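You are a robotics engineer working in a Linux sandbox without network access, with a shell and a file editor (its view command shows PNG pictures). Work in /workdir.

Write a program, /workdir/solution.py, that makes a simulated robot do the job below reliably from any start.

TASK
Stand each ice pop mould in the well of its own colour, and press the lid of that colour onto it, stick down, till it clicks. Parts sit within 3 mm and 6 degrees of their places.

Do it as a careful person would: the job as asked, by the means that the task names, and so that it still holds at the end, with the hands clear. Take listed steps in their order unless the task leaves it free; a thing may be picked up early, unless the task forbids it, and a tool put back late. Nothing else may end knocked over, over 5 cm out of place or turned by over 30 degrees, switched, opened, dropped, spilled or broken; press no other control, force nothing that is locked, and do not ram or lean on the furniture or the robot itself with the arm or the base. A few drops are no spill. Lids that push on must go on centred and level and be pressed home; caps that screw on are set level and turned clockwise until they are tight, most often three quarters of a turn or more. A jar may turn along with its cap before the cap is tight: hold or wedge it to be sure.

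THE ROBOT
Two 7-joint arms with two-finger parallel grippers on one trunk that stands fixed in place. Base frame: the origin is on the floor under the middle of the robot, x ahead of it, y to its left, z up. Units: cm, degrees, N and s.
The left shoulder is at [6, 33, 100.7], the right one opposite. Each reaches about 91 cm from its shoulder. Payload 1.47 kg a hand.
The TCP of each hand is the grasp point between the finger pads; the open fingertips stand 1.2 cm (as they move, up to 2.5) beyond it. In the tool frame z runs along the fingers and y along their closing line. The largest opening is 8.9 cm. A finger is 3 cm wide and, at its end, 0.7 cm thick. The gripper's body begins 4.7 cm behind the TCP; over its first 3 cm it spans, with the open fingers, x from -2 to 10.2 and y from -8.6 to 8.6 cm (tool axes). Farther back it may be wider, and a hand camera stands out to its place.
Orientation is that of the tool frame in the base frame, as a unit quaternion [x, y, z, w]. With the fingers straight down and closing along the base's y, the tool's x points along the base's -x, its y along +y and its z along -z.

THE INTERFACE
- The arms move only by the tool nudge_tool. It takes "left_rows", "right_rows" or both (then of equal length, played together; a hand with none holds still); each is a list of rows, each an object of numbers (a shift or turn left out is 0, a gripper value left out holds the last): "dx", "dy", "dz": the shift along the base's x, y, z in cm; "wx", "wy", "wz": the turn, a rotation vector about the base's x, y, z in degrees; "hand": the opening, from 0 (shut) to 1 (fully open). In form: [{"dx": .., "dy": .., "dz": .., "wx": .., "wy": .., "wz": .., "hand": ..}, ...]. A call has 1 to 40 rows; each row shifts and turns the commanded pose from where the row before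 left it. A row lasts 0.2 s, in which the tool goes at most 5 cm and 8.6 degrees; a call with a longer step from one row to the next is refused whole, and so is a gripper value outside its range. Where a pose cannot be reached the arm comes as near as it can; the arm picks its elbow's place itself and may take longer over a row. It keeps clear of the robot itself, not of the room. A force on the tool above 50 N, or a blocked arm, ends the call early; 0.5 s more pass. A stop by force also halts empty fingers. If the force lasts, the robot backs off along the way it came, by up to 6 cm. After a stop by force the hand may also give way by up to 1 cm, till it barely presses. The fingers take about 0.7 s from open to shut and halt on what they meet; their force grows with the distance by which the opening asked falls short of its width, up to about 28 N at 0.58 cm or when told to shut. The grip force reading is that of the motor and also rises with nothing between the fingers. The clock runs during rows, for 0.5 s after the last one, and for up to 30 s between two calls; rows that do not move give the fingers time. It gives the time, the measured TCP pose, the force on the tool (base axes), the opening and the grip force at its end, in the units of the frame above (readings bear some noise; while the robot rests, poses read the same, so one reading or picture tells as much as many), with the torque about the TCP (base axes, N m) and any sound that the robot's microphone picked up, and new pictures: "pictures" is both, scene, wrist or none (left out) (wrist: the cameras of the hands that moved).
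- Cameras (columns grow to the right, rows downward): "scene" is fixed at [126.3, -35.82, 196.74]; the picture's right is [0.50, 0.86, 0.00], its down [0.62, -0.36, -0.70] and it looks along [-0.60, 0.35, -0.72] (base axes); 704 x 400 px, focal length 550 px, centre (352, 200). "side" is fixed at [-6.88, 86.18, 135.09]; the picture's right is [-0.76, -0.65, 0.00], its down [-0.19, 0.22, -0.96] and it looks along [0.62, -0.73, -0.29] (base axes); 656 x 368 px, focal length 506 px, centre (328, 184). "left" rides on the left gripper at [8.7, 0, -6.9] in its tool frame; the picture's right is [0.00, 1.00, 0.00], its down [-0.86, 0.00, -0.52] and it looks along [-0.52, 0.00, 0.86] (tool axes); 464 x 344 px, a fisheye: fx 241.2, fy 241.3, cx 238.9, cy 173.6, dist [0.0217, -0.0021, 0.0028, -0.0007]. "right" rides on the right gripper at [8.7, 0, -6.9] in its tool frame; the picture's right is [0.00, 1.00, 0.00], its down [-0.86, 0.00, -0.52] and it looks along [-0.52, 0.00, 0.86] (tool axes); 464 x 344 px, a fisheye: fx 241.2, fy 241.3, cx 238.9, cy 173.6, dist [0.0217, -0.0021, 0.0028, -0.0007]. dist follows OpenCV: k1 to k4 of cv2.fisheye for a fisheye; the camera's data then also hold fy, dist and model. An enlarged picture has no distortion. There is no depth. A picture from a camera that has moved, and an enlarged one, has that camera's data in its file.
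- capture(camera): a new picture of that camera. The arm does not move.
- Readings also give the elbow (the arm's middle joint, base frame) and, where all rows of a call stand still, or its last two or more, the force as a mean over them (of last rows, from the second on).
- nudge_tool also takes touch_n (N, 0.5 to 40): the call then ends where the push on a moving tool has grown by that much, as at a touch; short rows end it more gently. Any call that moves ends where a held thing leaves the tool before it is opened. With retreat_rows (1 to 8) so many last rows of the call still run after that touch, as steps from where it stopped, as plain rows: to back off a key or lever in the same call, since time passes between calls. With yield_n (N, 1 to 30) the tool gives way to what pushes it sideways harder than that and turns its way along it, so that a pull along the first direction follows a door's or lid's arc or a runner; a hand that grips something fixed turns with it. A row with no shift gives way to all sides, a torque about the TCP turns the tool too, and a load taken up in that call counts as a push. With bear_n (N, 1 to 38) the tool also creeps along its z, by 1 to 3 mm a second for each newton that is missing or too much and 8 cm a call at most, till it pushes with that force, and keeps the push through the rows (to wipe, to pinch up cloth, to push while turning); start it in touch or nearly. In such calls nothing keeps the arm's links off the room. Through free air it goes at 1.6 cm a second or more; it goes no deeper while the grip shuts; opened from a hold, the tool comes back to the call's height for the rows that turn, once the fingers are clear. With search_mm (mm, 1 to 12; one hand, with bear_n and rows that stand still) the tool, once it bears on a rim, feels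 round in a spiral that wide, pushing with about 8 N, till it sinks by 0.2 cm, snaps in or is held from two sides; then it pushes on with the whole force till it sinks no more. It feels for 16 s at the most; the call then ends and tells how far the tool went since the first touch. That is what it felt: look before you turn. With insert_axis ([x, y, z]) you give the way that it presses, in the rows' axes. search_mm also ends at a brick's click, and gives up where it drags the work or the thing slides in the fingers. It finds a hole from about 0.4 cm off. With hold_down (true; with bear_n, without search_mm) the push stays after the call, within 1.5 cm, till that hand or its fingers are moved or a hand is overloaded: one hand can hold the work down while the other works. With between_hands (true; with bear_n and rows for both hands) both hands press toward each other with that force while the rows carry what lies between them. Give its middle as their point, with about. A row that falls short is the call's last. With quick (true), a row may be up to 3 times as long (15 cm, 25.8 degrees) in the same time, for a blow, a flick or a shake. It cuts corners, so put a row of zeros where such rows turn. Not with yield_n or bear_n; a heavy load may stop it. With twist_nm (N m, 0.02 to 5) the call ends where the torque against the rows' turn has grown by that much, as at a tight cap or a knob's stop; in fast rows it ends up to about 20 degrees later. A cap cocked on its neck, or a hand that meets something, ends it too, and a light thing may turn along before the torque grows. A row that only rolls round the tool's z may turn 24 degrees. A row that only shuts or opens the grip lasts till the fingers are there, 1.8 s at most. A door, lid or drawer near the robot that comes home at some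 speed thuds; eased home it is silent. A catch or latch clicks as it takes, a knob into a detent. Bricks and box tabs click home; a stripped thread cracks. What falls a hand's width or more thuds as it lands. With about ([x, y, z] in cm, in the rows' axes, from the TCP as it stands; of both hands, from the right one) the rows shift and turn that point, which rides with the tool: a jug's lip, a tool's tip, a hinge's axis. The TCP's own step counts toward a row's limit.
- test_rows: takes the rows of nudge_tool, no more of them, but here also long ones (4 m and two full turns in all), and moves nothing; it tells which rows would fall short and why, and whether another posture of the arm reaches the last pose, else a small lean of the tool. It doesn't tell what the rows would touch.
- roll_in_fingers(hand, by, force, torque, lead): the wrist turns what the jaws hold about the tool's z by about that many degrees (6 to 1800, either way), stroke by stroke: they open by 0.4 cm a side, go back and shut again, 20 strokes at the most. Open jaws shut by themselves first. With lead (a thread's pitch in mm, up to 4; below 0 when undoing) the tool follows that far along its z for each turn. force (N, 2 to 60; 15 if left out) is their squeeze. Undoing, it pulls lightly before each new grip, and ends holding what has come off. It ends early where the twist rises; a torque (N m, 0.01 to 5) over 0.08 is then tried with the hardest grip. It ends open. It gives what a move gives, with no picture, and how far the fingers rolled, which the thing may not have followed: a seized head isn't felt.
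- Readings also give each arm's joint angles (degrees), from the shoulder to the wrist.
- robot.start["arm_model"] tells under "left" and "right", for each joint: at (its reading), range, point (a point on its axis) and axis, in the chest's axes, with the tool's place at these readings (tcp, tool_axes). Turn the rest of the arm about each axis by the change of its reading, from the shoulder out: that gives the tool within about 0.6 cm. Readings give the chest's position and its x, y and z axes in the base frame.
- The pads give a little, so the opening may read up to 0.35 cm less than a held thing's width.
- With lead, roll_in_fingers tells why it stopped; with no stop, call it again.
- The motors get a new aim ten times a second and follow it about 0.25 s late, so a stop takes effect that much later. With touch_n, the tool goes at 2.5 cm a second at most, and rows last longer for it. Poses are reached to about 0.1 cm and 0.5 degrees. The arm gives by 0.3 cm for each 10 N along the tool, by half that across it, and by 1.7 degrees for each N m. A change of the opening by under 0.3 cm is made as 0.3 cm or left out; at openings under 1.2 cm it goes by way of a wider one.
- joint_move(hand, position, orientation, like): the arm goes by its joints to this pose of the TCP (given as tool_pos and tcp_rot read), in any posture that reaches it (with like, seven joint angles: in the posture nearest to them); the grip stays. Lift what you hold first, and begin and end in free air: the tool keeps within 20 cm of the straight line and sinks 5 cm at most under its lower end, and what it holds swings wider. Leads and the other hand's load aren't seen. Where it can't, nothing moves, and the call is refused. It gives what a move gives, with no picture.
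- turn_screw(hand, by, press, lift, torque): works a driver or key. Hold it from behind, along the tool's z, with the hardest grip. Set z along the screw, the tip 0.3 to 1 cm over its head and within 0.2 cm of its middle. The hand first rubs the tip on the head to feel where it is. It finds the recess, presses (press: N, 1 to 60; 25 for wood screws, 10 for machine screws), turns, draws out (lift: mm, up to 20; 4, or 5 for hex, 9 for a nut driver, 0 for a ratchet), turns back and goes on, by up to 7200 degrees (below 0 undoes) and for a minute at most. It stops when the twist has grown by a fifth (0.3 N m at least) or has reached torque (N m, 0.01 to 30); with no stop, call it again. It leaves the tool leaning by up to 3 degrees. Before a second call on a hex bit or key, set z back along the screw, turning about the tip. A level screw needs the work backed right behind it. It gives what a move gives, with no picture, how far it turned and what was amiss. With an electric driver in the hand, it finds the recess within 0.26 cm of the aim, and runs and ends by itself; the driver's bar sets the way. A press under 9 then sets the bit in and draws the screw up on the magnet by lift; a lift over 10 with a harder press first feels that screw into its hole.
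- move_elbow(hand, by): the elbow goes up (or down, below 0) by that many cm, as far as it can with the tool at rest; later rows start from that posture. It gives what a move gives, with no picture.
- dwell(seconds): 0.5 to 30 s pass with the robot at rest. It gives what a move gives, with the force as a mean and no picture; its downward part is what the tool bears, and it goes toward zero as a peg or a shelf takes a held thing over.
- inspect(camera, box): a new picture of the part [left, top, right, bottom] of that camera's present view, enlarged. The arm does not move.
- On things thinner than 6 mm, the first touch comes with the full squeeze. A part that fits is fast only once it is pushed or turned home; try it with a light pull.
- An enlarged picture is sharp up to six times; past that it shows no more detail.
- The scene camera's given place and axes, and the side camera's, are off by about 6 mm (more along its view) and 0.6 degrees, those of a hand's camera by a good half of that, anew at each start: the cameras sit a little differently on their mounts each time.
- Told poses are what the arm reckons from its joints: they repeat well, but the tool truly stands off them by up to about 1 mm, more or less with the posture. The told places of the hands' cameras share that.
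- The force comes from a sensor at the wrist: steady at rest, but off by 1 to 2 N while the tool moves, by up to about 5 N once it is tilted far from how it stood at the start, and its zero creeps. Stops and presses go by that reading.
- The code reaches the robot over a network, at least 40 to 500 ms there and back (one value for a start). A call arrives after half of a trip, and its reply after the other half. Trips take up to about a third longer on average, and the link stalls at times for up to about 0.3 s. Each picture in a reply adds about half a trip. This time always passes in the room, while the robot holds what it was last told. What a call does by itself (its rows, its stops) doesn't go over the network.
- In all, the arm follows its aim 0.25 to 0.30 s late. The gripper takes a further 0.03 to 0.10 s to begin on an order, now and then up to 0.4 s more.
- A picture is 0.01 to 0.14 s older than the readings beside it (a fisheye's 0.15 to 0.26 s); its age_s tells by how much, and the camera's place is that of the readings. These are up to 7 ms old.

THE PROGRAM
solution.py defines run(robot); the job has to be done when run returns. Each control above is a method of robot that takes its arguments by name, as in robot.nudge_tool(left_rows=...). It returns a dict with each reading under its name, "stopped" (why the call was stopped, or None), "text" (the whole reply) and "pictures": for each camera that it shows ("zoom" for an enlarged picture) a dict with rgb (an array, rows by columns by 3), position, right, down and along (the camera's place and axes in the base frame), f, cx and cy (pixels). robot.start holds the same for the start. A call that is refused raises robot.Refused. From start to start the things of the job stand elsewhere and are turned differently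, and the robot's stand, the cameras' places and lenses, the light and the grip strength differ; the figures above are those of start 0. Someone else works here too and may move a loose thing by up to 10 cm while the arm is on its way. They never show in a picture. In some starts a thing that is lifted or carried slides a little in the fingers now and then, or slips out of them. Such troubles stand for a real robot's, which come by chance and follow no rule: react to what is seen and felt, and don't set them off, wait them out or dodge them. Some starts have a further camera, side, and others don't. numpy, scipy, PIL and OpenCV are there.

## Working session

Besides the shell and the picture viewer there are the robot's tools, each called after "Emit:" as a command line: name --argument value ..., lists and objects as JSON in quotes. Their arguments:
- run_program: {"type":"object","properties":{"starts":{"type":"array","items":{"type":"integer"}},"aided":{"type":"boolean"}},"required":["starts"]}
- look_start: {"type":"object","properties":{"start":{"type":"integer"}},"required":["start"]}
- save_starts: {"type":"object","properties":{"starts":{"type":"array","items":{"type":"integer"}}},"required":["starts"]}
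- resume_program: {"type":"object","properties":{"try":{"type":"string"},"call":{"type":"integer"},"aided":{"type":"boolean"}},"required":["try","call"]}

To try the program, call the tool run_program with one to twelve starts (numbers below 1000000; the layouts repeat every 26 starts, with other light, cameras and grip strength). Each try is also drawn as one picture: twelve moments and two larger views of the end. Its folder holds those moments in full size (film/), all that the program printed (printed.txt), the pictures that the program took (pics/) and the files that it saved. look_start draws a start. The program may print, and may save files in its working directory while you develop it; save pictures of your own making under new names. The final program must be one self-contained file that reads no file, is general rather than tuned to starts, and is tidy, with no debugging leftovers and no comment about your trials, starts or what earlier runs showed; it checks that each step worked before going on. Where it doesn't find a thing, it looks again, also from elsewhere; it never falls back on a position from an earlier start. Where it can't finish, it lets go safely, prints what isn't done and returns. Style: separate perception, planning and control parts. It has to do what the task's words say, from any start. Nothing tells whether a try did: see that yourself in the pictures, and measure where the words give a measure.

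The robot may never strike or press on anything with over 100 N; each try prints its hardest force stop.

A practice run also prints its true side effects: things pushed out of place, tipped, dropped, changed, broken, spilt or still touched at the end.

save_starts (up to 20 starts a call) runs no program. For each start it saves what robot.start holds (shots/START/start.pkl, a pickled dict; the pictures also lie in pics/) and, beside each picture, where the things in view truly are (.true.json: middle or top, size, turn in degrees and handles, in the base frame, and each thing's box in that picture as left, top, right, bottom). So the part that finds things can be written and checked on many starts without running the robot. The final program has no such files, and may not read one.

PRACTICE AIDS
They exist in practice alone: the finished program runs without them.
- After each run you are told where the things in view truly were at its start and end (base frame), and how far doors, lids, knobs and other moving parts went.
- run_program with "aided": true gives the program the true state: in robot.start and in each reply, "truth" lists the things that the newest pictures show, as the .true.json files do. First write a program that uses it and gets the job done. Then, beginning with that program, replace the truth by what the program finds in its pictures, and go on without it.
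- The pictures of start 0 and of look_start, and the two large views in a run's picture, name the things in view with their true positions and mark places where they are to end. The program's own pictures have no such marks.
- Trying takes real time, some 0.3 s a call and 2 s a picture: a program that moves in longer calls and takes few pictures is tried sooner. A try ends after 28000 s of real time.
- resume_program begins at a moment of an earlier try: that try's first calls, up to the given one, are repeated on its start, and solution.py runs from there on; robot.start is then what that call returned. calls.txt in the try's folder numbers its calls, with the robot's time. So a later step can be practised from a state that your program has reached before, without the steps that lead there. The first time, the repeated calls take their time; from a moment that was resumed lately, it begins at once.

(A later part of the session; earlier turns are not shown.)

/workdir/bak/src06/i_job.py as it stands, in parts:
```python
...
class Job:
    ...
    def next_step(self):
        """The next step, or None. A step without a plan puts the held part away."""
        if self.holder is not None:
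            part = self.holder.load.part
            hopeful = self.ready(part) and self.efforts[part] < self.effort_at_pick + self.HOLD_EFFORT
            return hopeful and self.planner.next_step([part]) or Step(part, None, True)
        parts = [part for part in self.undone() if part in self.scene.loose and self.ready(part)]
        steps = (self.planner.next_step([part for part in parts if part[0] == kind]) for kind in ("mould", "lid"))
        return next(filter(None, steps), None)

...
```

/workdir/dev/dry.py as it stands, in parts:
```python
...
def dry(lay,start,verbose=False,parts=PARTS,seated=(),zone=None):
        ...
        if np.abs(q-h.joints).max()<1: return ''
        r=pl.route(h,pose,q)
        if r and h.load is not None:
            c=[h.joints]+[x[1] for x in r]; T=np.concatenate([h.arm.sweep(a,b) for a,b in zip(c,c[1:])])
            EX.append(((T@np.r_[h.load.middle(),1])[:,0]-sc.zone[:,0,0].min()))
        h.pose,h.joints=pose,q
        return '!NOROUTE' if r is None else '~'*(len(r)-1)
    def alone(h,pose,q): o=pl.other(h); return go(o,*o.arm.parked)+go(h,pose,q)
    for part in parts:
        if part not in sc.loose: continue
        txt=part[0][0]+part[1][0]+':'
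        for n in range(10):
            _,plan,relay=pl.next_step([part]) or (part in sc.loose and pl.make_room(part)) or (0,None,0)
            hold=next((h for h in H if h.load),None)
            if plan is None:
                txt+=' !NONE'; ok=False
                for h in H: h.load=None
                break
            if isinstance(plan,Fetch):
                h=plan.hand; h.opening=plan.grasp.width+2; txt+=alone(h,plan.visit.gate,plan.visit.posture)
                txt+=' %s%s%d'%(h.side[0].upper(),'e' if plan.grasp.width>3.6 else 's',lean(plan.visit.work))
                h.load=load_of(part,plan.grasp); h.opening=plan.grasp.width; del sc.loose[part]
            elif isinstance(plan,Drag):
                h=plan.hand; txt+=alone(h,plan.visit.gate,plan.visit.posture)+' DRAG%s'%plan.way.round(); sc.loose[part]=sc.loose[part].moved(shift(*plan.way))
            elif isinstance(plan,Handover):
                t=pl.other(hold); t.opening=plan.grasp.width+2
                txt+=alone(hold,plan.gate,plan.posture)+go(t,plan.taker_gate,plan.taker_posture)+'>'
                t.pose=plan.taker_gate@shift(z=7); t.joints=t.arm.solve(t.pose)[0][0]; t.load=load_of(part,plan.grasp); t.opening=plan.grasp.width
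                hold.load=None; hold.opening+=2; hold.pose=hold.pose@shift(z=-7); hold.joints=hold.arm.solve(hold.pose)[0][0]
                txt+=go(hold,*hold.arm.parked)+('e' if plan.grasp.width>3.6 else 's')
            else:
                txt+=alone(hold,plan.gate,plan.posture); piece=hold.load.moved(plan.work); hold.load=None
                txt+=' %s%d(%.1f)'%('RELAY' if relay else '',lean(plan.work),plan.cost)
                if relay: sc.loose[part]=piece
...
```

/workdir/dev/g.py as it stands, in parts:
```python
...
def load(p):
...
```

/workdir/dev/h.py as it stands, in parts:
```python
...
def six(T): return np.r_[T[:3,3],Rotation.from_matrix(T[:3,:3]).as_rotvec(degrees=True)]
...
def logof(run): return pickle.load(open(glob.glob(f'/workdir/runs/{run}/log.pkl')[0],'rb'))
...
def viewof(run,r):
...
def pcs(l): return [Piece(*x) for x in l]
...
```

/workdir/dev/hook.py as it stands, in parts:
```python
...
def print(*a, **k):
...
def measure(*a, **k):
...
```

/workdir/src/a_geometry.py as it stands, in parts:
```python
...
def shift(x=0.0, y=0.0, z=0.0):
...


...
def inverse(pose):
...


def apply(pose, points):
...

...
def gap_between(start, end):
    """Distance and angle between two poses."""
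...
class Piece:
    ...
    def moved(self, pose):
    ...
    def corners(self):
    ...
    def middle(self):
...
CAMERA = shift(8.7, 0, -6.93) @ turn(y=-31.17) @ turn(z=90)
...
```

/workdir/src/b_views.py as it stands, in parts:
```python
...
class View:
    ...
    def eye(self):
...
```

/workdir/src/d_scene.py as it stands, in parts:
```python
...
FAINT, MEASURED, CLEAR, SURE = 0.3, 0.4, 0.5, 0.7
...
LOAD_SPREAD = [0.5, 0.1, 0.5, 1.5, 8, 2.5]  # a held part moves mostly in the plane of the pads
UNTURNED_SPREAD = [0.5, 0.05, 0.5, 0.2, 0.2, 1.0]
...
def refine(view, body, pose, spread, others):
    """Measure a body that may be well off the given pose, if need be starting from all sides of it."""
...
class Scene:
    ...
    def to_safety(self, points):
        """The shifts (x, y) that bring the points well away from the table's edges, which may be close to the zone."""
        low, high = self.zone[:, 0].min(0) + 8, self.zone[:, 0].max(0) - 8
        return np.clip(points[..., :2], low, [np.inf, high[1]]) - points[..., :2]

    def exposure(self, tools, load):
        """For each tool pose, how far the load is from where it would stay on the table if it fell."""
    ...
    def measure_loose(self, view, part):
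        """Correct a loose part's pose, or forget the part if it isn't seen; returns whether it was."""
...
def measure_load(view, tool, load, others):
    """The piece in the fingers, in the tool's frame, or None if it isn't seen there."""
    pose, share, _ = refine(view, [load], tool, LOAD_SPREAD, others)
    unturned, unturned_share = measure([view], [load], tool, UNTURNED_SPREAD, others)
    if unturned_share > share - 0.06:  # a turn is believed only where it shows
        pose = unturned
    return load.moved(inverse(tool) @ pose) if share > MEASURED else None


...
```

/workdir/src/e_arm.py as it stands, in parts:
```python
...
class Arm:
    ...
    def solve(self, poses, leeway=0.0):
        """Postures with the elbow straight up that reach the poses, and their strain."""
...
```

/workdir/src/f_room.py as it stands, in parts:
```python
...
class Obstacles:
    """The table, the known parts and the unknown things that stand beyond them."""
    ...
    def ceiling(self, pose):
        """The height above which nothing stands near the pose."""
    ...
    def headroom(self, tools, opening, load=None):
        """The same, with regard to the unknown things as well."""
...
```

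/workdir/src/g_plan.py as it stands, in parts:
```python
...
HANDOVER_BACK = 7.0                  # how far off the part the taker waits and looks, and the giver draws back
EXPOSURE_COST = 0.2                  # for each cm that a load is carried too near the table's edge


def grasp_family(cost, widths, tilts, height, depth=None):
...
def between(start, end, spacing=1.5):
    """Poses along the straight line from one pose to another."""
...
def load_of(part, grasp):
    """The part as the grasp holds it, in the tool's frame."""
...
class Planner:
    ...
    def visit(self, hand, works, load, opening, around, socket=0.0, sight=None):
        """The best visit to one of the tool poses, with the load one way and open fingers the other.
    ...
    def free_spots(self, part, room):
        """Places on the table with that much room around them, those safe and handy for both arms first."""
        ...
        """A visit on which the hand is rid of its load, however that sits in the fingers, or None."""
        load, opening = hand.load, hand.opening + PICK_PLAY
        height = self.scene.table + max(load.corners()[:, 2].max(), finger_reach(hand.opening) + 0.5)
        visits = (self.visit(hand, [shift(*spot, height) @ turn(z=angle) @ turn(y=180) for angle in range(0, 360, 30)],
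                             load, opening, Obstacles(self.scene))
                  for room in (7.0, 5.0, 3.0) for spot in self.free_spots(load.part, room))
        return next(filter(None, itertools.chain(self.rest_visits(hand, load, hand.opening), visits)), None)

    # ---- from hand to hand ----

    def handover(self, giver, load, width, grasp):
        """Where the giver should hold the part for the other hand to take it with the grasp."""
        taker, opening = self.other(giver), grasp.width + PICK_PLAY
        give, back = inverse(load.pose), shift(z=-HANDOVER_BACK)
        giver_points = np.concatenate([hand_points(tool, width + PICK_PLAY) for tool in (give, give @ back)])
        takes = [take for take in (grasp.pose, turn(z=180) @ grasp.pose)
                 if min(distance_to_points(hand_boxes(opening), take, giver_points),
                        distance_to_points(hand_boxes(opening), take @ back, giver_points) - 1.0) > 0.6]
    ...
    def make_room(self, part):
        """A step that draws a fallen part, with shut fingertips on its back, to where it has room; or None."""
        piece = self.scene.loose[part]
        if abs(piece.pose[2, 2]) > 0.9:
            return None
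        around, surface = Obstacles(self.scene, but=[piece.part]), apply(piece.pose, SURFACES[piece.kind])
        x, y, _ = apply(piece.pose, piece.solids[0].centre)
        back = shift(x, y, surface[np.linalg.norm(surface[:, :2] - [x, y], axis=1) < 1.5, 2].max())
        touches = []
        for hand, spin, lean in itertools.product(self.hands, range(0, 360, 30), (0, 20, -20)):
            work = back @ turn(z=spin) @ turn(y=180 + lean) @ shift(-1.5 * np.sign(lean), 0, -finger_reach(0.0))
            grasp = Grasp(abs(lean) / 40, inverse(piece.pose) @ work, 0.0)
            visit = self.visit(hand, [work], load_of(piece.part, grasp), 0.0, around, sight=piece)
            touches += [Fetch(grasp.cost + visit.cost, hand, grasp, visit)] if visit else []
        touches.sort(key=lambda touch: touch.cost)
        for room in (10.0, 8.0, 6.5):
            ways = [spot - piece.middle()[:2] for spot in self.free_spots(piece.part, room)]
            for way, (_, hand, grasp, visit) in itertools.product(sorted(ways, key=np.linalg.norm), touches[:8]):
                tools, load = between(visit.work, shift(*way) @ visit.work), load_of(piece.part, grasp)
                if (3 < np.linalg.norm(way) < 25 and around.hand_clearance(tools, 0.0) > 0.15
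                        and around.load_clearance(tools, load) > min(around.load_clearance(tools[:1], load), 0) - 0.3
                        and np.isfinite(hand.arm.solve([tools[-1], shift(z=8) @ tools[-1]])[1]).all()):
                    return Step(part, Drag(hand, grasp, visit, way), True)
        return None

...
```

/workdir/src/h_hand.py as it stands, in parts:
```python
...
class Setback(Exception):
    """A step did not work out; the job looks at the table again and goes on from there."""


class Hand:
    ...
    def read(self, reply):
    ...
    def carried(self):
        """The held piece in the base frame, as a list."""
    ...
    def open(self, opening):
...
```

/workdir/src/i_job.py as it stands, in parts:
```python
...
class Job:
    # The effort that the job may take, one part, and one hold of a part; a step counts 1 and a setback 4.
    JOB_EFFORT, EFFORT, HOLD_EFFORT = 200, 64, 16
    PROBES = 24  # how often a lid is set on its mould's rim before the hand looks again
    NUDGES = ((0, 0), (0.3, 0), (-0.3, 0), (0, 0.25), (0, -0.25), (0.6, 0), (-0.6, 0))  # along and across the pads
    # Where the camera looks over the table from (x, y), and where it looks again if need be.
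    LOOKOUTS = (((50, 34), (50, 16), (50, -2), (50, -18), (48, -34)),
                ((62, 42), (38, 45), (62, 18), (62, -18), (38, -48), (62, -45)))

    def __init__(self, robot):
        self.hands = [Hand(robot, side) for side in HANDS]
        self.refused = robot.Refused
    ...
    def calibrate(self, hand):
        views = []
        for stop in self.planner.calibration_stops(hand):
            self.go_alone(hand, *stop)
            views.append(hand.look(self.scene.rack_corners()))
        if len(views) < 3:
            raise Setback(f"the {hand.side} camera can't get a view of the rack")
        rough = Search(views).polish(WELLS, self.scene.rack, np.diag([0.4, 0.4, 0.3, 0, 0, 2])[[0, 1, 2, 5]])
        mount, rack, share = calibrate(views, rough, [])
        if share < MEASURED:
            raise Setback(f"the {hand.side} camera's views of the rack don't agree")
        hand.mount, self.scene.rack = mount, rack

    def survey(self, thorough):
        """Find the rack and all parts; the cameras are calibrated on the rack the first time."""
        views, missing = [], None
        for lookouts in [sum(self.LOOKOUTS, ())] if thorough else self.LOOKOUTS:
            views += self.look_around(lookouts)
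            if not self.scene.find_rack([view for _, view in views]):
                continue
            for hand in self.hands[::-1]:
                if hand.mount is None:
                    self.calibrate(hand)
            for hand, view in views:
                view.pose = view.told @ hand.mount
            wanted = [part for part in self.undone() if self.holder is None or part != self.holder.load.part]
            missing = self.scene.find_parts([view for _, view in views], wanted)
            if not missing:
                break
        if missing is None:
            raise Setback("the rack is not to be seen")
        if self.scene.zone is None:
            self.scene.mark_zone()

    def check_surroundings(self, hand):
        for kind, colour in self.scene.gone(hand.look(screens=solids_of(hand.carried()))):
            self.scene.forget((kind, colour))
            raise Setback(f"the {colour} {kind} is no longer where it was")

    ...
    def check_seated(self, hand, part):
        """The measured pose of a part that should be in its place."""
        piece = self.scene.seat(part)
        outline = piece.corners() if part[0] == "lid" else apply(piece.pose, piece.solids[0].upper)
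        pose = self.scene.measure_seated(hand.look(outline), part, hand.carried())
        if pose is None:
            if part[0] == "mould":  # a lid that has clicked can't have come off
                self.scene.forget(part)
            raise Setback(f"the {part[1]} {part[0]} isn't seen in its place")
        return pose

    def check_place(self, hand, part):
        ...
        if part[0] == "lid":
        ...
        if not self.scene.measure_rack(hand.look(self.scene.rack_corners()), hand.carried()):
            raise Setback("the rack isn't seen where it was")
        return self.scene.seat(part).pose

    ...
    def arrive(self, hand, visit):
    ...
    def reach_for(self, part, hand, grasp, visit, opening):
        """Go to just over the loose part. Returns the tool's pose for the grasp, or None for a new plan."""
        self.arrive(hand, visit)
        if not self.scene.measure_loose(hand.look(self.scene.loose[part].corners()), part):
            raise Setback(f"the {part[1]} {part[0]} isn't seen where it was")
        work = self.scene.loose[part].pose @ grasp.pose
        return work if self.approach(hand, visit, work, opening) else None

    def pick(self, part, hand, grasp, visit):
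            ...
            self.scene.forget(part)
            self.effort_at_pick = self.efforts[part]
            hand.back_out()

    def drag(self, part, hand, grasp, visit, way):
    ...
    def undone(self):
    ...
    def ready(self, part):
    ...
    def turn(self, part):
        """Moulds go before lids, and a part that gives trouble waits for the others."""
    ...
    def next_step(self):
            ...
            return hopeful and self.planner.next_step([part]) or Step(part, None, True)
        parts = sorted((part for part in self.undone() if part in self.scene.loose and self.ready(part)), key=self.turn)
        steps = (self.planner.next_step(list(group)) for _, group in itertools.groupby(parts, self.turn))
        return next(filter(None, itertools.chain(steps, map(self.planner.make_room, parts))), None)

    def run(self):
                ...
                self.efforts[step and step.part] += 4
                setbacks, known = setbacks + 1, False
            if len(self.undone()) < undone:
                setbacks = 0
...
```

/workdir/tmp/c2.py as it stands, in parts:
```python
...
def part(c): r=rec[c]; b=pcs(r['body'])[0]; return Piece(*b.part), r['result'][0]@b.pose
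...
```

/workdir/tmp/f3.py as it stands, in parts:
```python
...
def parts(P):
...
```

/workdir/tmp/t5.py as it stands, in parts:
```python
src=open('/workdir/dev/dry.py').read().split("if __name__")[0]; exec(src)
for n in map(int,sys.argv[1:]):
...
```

```bash
cd /workdir && python - <<'E'
def edit(p,*pairs):
    s=open(p).read()
    for a,b in pairs:
        assert s.count(a)==1,(p,a,s.count(a)); s=s.replace(a,b)
    open(p,'w').write(s)

edit('src/h_hand.py',
('''    """A step did not work out; the job looks at the table again and goes on from there."""
''','''    """A step did not work out; the job plans anew and goes on from there."""


class Missing(Setback):
    """A thing isn't where it was, so the table has to be looked over even with a part in the hand."""
'''))

edit('src/i_job.py',
("    PROBES = 24  #","    PROBES = 12  #"),
('''        if share < MEASURED:
            raise Setback(f"the {hand.side} camera's views''','''        if share < FAINT:
            raise Setback(f"the {hand.side} camera's views'''),
('raise Setback("the rack is not to be seen")','raise Missing("the rack is not to be seen")'),
('raise Setback(f"the {colour} {kind} is no longer where it was")','raise Missing(f"the {colour} {kind} is no longer where it was")'),
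('''raise Setback(f"the {part[1]} {part[0]} isn't seen in its place")''','''raise Missing(f"the {part[1]} {part[0]} isn't seen in its place")'''),
('''raise Setback("the rack isn't seen where it was")''','''raise Missing("the rack isn't seen where it was")'''),
('''raise Setback(f"the {part[1]} {part[0]} isn't seen where it was")''','''raise Missing(f"the {part[1]} {part[0]} isn't seen where it was")'''),
('''        self.arrive(hand, visit)
        if not self.scene.measure_loose(''','''        self.arrive(hand, visit)
        if hand.opening < opening - 1.0:  # narrower fingers might hide the part
            hand.open(opening)
        if not self.scene.measure_loose('''),
('''            self.effort_at_pick = self.efforts[part]
''','''            self.effort_at_pick = self.efforts[part]
            hand.way_out = self.planner.way_from_edge(hand) or hand.way_out
'''),
('''                setbacks, known = setbacks + 1, False
''','''                setbacks += 1
                known = known and self.holder is not None and not isinstance(setback, Missing)
'''),
('''        parts = sorted((part for part in self.undone() if part in self.scene.loose and self.ready(part)), key=self.turn)
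''','''        parts = [part for part in self.undone() if part in self.scene.loose and self.ready(part)]
        parts.sort(key=lambda part: (self.turn(part), self.scene.exposure(np.eye(4), self.scene.loose[part])))
'''))

edit('src/d_scene.py',
("self.zone[:, 0].min(0) + 8, self.zone[:, 0].max(0) - 8","self.zone[:, 0].min(0) + 10, self.zone[:, 0].max(0) - 10"),
('''    pose, share, _ = refine(view, [load], tool, LOAD_SPREAD, others)
    unturned, unturned_share = measure([view], [load], tool, UNTURNED_SPREAD, others)
    if unturned_share > share - 0.06:  # a turn is believed only where it shows
        pose = unturned
    return load.moved(inverse(tool) @ pose) if share > MEASURED else None
''','''    def credence(fit):
        """A turn looks much like a shift along the line of sight; of such fits the lesser move is believed."""
        distance, angle = gap_between(tool, fit[0])
        return fit[1] - min(0.03 * ((distance / 0.25) ** 2 + (angle / 2.5) ** 2), 0.1)

    fits = refine(view, [load], tool, LOAD_SPREAD, others), measure([view], [load], tool, UNTURNED_SPREAD, others)
    return load.moved(inverse(tool) @ max(fits, key=credence)[0]) if fits[0].share > MEASURED else None
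'''))

edit('src/g_plan.py',
('''    # ---- from hand to hand ----
''','''    def way_from_edge(self, hand):
        """Poses that keep a mould just picked up low till it is clear of the table's edge, or None."""
        if hand.load.kind != "mould" or self.scene.exposure(hand.pose, hand.load) < 2:
            return None
        around, piece, low = Obstacles(self.scene), hand.carried()[0], shift(z=1.8) @ hand.pose
        spots = [spot for spot in self.free_spots(piece.part, 4.5) if not self.scene.to_safety(spot).any()]
        for way in sorted((spot - piece.middle()[:2] for spot in spots), key=np.linalg.norm):
            clear = shift(*way) @ low
            high = shift(z=around.ceiling(clear) + 0.2 - piece.corners()[:, 2].min()) @ clear
            tools = between(low, clear) + between(clear, high)
            if around.headroom(tools, hand.opening, hand.load) > 1.2 and np.isfinite(hand.arm.solve(tools[::3])[1]).all():
                return [low, clear, high]
        return None

    # ---- from hand to hand ----
'''),
('''        x, y, _ = apply(piece.pose, piece.solids[0].centre)
        back = shift(x, y, surface[np.linalg.norm(surface[:, :2] - [x, y], axis=1) < 1.5, 2].max())
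''','''        x, y, _ = apply(piece.pose, [0, 0, DRAG_POINTS[piece.kind]])
        back = shift(x, y, surface[np.linalg.norm(surface[:, :2] - [x, y], axis=1) < 1.2, 2].max())
'''),
('''EXPOSURE_COST = 0.2                  # for each cm that a load is carried too near the table's edge
''','''EXPOSURE_COST = 0.2                  # for each cm that a load is carried too near the table's edge
DRAG_POINTS = {"mould": 4.2, "lid": 1.4}  # where along its z a fallen part bears a finger without rocking
'''))
E
cat > tmp/l1.py <<'E'
exec(open('/workdir/dev/h.py').read())
n=0
for run in sorted(glob.glob('/workdir/runs/022_*')+glob.glob('/workdir/runs/020_*')):
    run=os.path.basename(run)
    for r in logof(run):
        if r['what']=='measure' and r['by']=='measure_load':
            v=viewof(run,r['views'][0]); B=pcs(r['body'])[0]; O=pcs(r['others']); tool=r['pose']
            f=r['result']; u=measure([v],[B],tool,UNTURNED_SPREAD,O)
            def cr(fit):
                d,a=gap_between(tool,fit[0]); return fit[1]-min(.03*((d/.25)**2+(a/2.5)**2),.1)
            old=u[1]>f[1]-.06; new=cr(u)>cr(f); n+=1
            d=np.abs(B.moved(f[0]).corners()-B.moved(u[0]).corners()).max()
            if old!=new and d>.15: print(run[-2:],r['views'][0]['call'],B.part,'own' if np.linalg.norm(apply(inverse(tool),v.eye)-CAMERA[:3,3])<2 else 'taker','free',six(inverse(tool)@f[0]),'%.2f'%f[1],'unt',six(inverse(tool)@u[0])[:3],'%.2f'%u[1],'-> unt' if new else '-> free',flush=True)
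print(n)
E
export OMP_NUM_THREADS=1; (python dev/mc.py lid 0 40 > tmp/mc_lid.out 2>&1 &); time python tmp/l1.py
```

```text
16 68 ('lid', 'green') taker free [-0.22 -0.11 -0.08  0.35  1.31 -0.15] 0.63 unt [-0.05 -0.12 -0.12] 0.60 -> free
38 72 ('mould', 'red') own free [-0.06  0.01 -0.06  0.2  -3.96 -0.93] 0.86 unt [-0.28  0.    0.06] 0.81 -> free
38 84 ('mould', 'red') own free [-0.13 -0.02  0.17  0.21 -1.19  0.7 ] 0.60 unt [-0.05 -0.01  0.11] 0.56 -> free
39 78 ('lid', 'yellow') taker free [ 0.12 -0.17 -0.02  0.09  1.24 -0.28] 0.67 unt [ 0.24 -0.14 -0.12] 0.62 -> free
41 54 ('lid', 'pink') own free [ 0.06  0.09 -0.05  0.19 -0.78  0.79] 0.64 unt [-0.09  0.03  0.05] 0.58 -> free
45 25 ('mould', 'blue') own free [ 0.1  -0.1  -0.32 -0.42  1.25 -0.07] 0.83 unt [ 0.08 -0.09 -0.3 ] 0.77 -> free
64 91 ('lid', 'yellow') own free [-0.04 -0.04 -0.    0.05 -2.21  0.09] 0.82 unt [-0.25 -0.03  0.33] 0.78 -> free
64 100 ('lid', 'yellow') own free [ 0.39 -0.   -0.36 -0.23 -2.64  0.03] 0.83 unt [ 0.33 -0.   -0.23] 0.78 -> free
69 70 ('lid', 'green') own free [-0.08  0.01  0.14 -0.32 -5.01 -0.01] 0.73 unt [-0.16  0.02  0.1 ] 0.65 -> unt
69 93 ('lid', 'red') own free [-0.08  0.01  0.11  0.02  1.    0.58] 0.75 unt [-0.2   0.02  0.38] 0.77 -> free
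71 65 ('lid', 'green') taker free [-0.44  0.08  0.34 -0.57  4.58  0.38] 0.76 unt [-0.03  0.1   0.41] 0.72 -> free
71 83 ('lid', 'red') own free [-0.48  0.01  0.88 -0.53  2.19 -0.6 ] 0.59 unt [-0.17  0.02  0.74] 0.54 -> free
71 114 ('lid', 'pink') own free [-0.14 -0.04  0.24  0.12  0.83  0.51] 0.77 unt [-0.03 -0.01  0.17] 0.71 -> free
78 86 ('lid', 'red') own free [ 0.1  -0.06 -0.16 -0.16 -1.32 -0.53] 0.60 unt [ 0.07 -0.04 -0.16] 0.55 -> free
79 70 ('lid', 'green') own free [ 0.07  0.08 -0.03 -0.23 -0.81 -1.67] 0.65 unt [-0.01  0.03  0.04] 0.61 -> free
389
real	0m55.794s
user	0m51.899s
sys	0m1.499s
```

```bash
cd /workdir && sed -i 's/(angle \/ 2.5) \*\* 2), 0.1)/(angle \/ 2.5) ** 2), 0.07)/' src/d_scene.py; python - <<'E'
s=open('/workdir/dev/dry.py').read()
s=s.replace("""h.load=load_of(part,plan.grasp); h.opening=plan.grasp.width; del sc.loose[part]
""","""h.load=load_of(part,plan.grasp); h.opening=plan.grasp.width; del sc.loose[part]
                g=h.pose; h.pose=plan.visit.work; w=pl.way_from_edge(h)
                if w: txt+='(low %.0f)'%gap_between(w[0],w[1])[0]; h.pose=w[-1]; h.joints=h.arm.solve(h.pose)[0][0]
                else: txt+='(EXPOSED %.0f)'%sc.exposure(h.pose,h.load)*int(part[0]=='mould' and sc.exposure(h.pose,h.load)>2); h.pose=g
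""")
s=s.replace("    for part in parts:\n","    for part in sorted(parts,key=lambda p:(p[0]=='lid',sc.exposure(np.eye(4),sc.loose[p]) if p in sc.loose else 0)):\n")
open('/workdir/dev/dry.py','w').write(s)
E
export OMP_NUM_THREADS=1; time python dev/dry.py tmp/layouts.pkl 2 12 13 14 17 19 0 1; cat tmp/mc_lid.out
```

```text
2 True over front: <0 0.03 <4 0.06 mean 10.3  52s [64.  4.] 122 mg: Ls15 15(0.1) | my: Ls15(low 3) 15(0.7) | mb: Ls28(low 3) 28(0.7) | mp: Ls28(low 11) 28(0.7) | mr: Le15(low 12) 15(0.3) | lr: Rs15~~~>s~ 28(0.5) | ly: Rs0~>s~ 15(0.9) | lg: Rs28~>s~ 15(0.8) | lp: Rs0~>s 28(0.4) | lb: Rs15~>s 28(0.8)
12 True over front: <0 0.00 <4 0.03 mean 9.4  59s [63. -9.] -89 mb: Ls28 28(0.6) | my: Le28 28(0.6) | mg: Re15(low 4) 15(0.0) | mp: Rs15(low 7) 15(1.0) | mr: Rs55(low 15) 55(1.8) | lr: Rs15>e~ 40(0.7) | lb: Rs0~~>s 28(1.5) | lg: Rs15~>s~ 40(2.0) | ly: Rs0~>e~ 40(0.8) | lp: Rs0~>s~ 40(1.6)
13 True over front: <0 0.00 <4 0.00 mean 9.9  54s [63. -1.] 126 mp: Ls28 28(0.1) | mb: Ls28 28(0.6) | mg: Ls15 15(0.8) | my: Ls15 15(0.7) | mr: Ls15(low 15) 15(0.8) | lr: Rs15~>s~ 28(1.1) | lb: Rs0~>s 28(0.3) | ly: Rs0~>s 28(1.3) | lg: Rs0~>s~ 15(1.0) | lp: Rs0~>s 28(0.9)
14 True over front: <0 0.02 <4 0.12 mean 8.8  85s [ 48. -12.] -9 mg: Re15 15(0.3) | my: Rs15 15(0.9) | mr: Le0(low 5) 0(0.3) | mb: Rs15(low 8) 15(0.9) | mp: Re15(low 10) 15(0.3) | lr: Rs0~>s~ 15(0.5) | lb: Rs0~>s~~~ 28(1.3) | lg: Rs0~>s~ 15(0.9) | ly: Rs0~>s~ 15(0.7) | lp: Rs0~>s~~~ 28(2.2)
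17 True over front: <0 0.18 <4 0.39 mean 5.7  67s [57. -9.] -178 mp: Ls15 15(0.3) | mg: Rs15 15(0.3) | mr: Rs15 15(0.2) | my: Ls40 40(0.8) | mb: Ls28(low 13) 28(0.9) | lr: Rs28>s~~~ 40(1.9) | lb: Rs15~>s~ 15(1.6) | ly: Rs0~>s~ 28(2.2) | lg: Rs0>s~ 28(1.8) | lp: Rs0~>s~ 15(1.8)
19 True over front: <0 0.03 <4 0.06 mean 9.6  58s [68. -8.] 81 mp: Re40 40(0.1) | my: Le28(low 4) 28(0.3) | mb: Le40(low 6) 40(0.6) | mg: Le40(low 10) 40(0.5) | mr: Le28(EXPOSED 9) 28(0.6) | lg: Rs28~>e~ 40(0.2) | lr: Rs28~>e~ 40(0.4) | lb: Rs15~>e~~~ 40(1.2) | ly: Rs15~>e~ 28(2.0) | lp: Rs15~ RELAY15(2.4) Ls50>e~ 40(0.4)
0 True over front: <0 0.00 <4 0.06 mean 8.1  64s [52.  6.] -6 mb: Ls15 15(0.3) | mg: Le15 15(0.4) | mr: Ls0(low 7) 0(0.2) | mp: Ls15(low 13) 15(0.9) | my: Le0(low 14) 0(0.3) | lg: Rs15~>s~ 0(1.4) | lr: Rs15~>e~ 0(0.4) | lb: Rs0~>e~ 15(0.6) | ly: Rs0~>e~ 0(0.5) | lp: Rs0~>s~ 15(2.0)
1 True over front: <0 0.01 <4 0.19 mean 8.9  60s [ 46. -12.] -159 mg: Ls15 15(0.4) | my: Rs0 0(0.7) | mr: Rs15 15(0.9) | mb: Rs0(low 7) 0(0.9) | mp: Re0(low 19) 0(0.3) | lp: Rs0~>s~~ 0(0.4) | lb: Rs0~>s~~~ 15(1.5) | lg: Rs0~>s~~~ 15(1.5) | lr: Ls50>s~ 15(0.4) | ly: Ls0~>s~ 15(1.0)
0 17 rest 1 [ 59. -23.] dir -157 10s ly: Rs28>s~ 28(2.2)
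1 9 rest 4 [ 70. -15.] dir 22 13s lg: DRAG[-12.  -6.] Rs30~ 40(0.9)
2 16 rest 1 [ 45. -41.] dir 126 13s lb: Rs2~>s~~~ 28(1.4)
3 16 rest 1 [ 56. -55.] dir -56 11s lp: Rs32>e 28(1.7)
4 14 rest 2 [ 62. -25.] dir 129 13s lr: Re35~>s~ 15(0.7)
5 13 rest 3 [ 57. -18.] dir -71 10s lr: Ls33~>s~ 15(0.8)
6 8 rest 1 [ 62. -27.] dir -95 6s lg: Rs2>s~ 15(1.3)
7 18 rest 4 [ 53. -20.] dir 18 5s ly: Ls55~ 15(0.7)
8 14 rest 4 [ 46. -27.] dir -137 15s lb: Rs40>e~ 28(1.1)
9 8 rest 1 [ 65. -29.] dir 168 6s lr: Rs2>s 15(2.3)
10 15 rest 1 [ 55. -25.] dir 95 9s lr: Rs28~>s 15(0.4)
11 2 rest 2 [ 51. -19.] dir -37 6s lp: Re15>s 28(0.9)
12 12 rest 4 [ 63. -21.] dir 36 6s lb: Rs55 15(0.9)
13 17 rest 4 [ 73. -35.] dir -62 5s lr: Rs42 28(2.8)
14 3 rest 1 [ 61. -20.] dir 141 8s lr: Re8>s~ 0(1.6)
15 18 rest 3 [ 51. -12.] dir 116 11s ly: Rs13>e~ 0(0.2)
16 10 rest 2 [ 69. -25.] dir 134 10s lg: Re35>s~ 15(0.6)
17 14 rest 1 [ 54. -20.] dir 130 27s lr: Re12>s>s~ 0(0.5)
18 17 rest 3 [ 64. -27.] dir -101 10s lb: Rs49>s~ 15(2.0)
19 11 rest 4 [ 62. -37.] dir 22 4s lg: Rs55~ 15(0.7)
20 17 rest 2 [ 70. -26.] dir 57 7s lb: Re60 15(1.8)
21 6 rest 2 [ 56. -26.] dir 137 9s ly: Re35~>s~ 15(0.5)
22 15 rest 1 [ 51. -21.] dir 75 12s lb: Ls28>s~ 0(0.7)
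23 0 rest 2 [ 54. -14.] dir -12 9s ly: Le47 28(0.9)
24 7 rest 2 [ 51. -38.] dir 113 8s lb: Re60 15(0.6)
25 10 rest 1 [ 52. -26.] dir -89 7s lp: Rs28>s~~ 28(0.7)
26 17 rest 1 [ 75. -33.] dir -157 10s lg: Rs28>s~ 28(1.8)
27 0 rest 1 [ 52. -13.] dir -18 13s ly: Re8>s~ 0(1.9)
28 13 rest 4 [ 63. -21.] dir -72 27s lr: DRAG[-5. -3.] Rs42~ 28(1.4)
29 18 rest 2 [ 58. -29.] dir -43 6s lp: Re60 15(0.2)
30 2 rest 2 [ 70. -14.] dir -168 13s lb: Re15~>~s>e~ 28(0.7)
31 10 rest 1 [ 64. -22.] dir 154 10s lr: Ls28~>s~ 0(0.4)
32 17 rest 2 [ 52. -27.] dir 157 12s lp: Re35>s~ 15(1.8)
33 17 rest 2 [ 71. -41.] dir 122 11s lg: Re35~>s~ 28(1.8)
34 1 rest 4 [62.  1.] dir 84 9s lp: Rs55 15(2.0)
35 2 rest 2 [ 73. -24.] dir -55 5s lb: Le47 28(1.9)
36 7 rest 1 [ 59. -49.] dir 156 7s lp: Re8>s~~~ 28(3.6)
37 3 rest 2 [75.  1.] dir 25 6s ly: Le35~ 40(1.4)
38 4 rest 1 [ 65. -34.] dir -114 13s lg: Re8>s~ 0(1.9)
39 19 rest 2 [ 80. -21.] dir 119 13s lg: DRAG[-12.  -2.] Rs0~>e~ 40(1.4)
bad 0
real	8m19.301s
user	8m14.001s
sys	0m0.858s
```

```bash
cd /workdir && ls && wc -l src/*.py && cat dev/build.sh && ls bak
```

```text
__pycache__
bak
dev
pics
runs
shots
solution.py
src
start0
tmp
   255 src/a_geometry.py
   211 src/b_views.py
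   155 src/c_fit.py
   253 src/d_scene.py
    82 src/e_arm.py
    90 src/f_room.py
   415 src/g_plan.py
   166 src/h_hand.py
   387 src/i_job.py
  2014 total
#!/bin/bash
# build.sh [extra files]: solution.py = src + extras
cd /workdir; cat src/[a-z]_*.py "$@" > solution.py; python -m py_compile solution.py && wc -l solution.py
src01
src02
src03
src04
src05
src06
src07
src08
```

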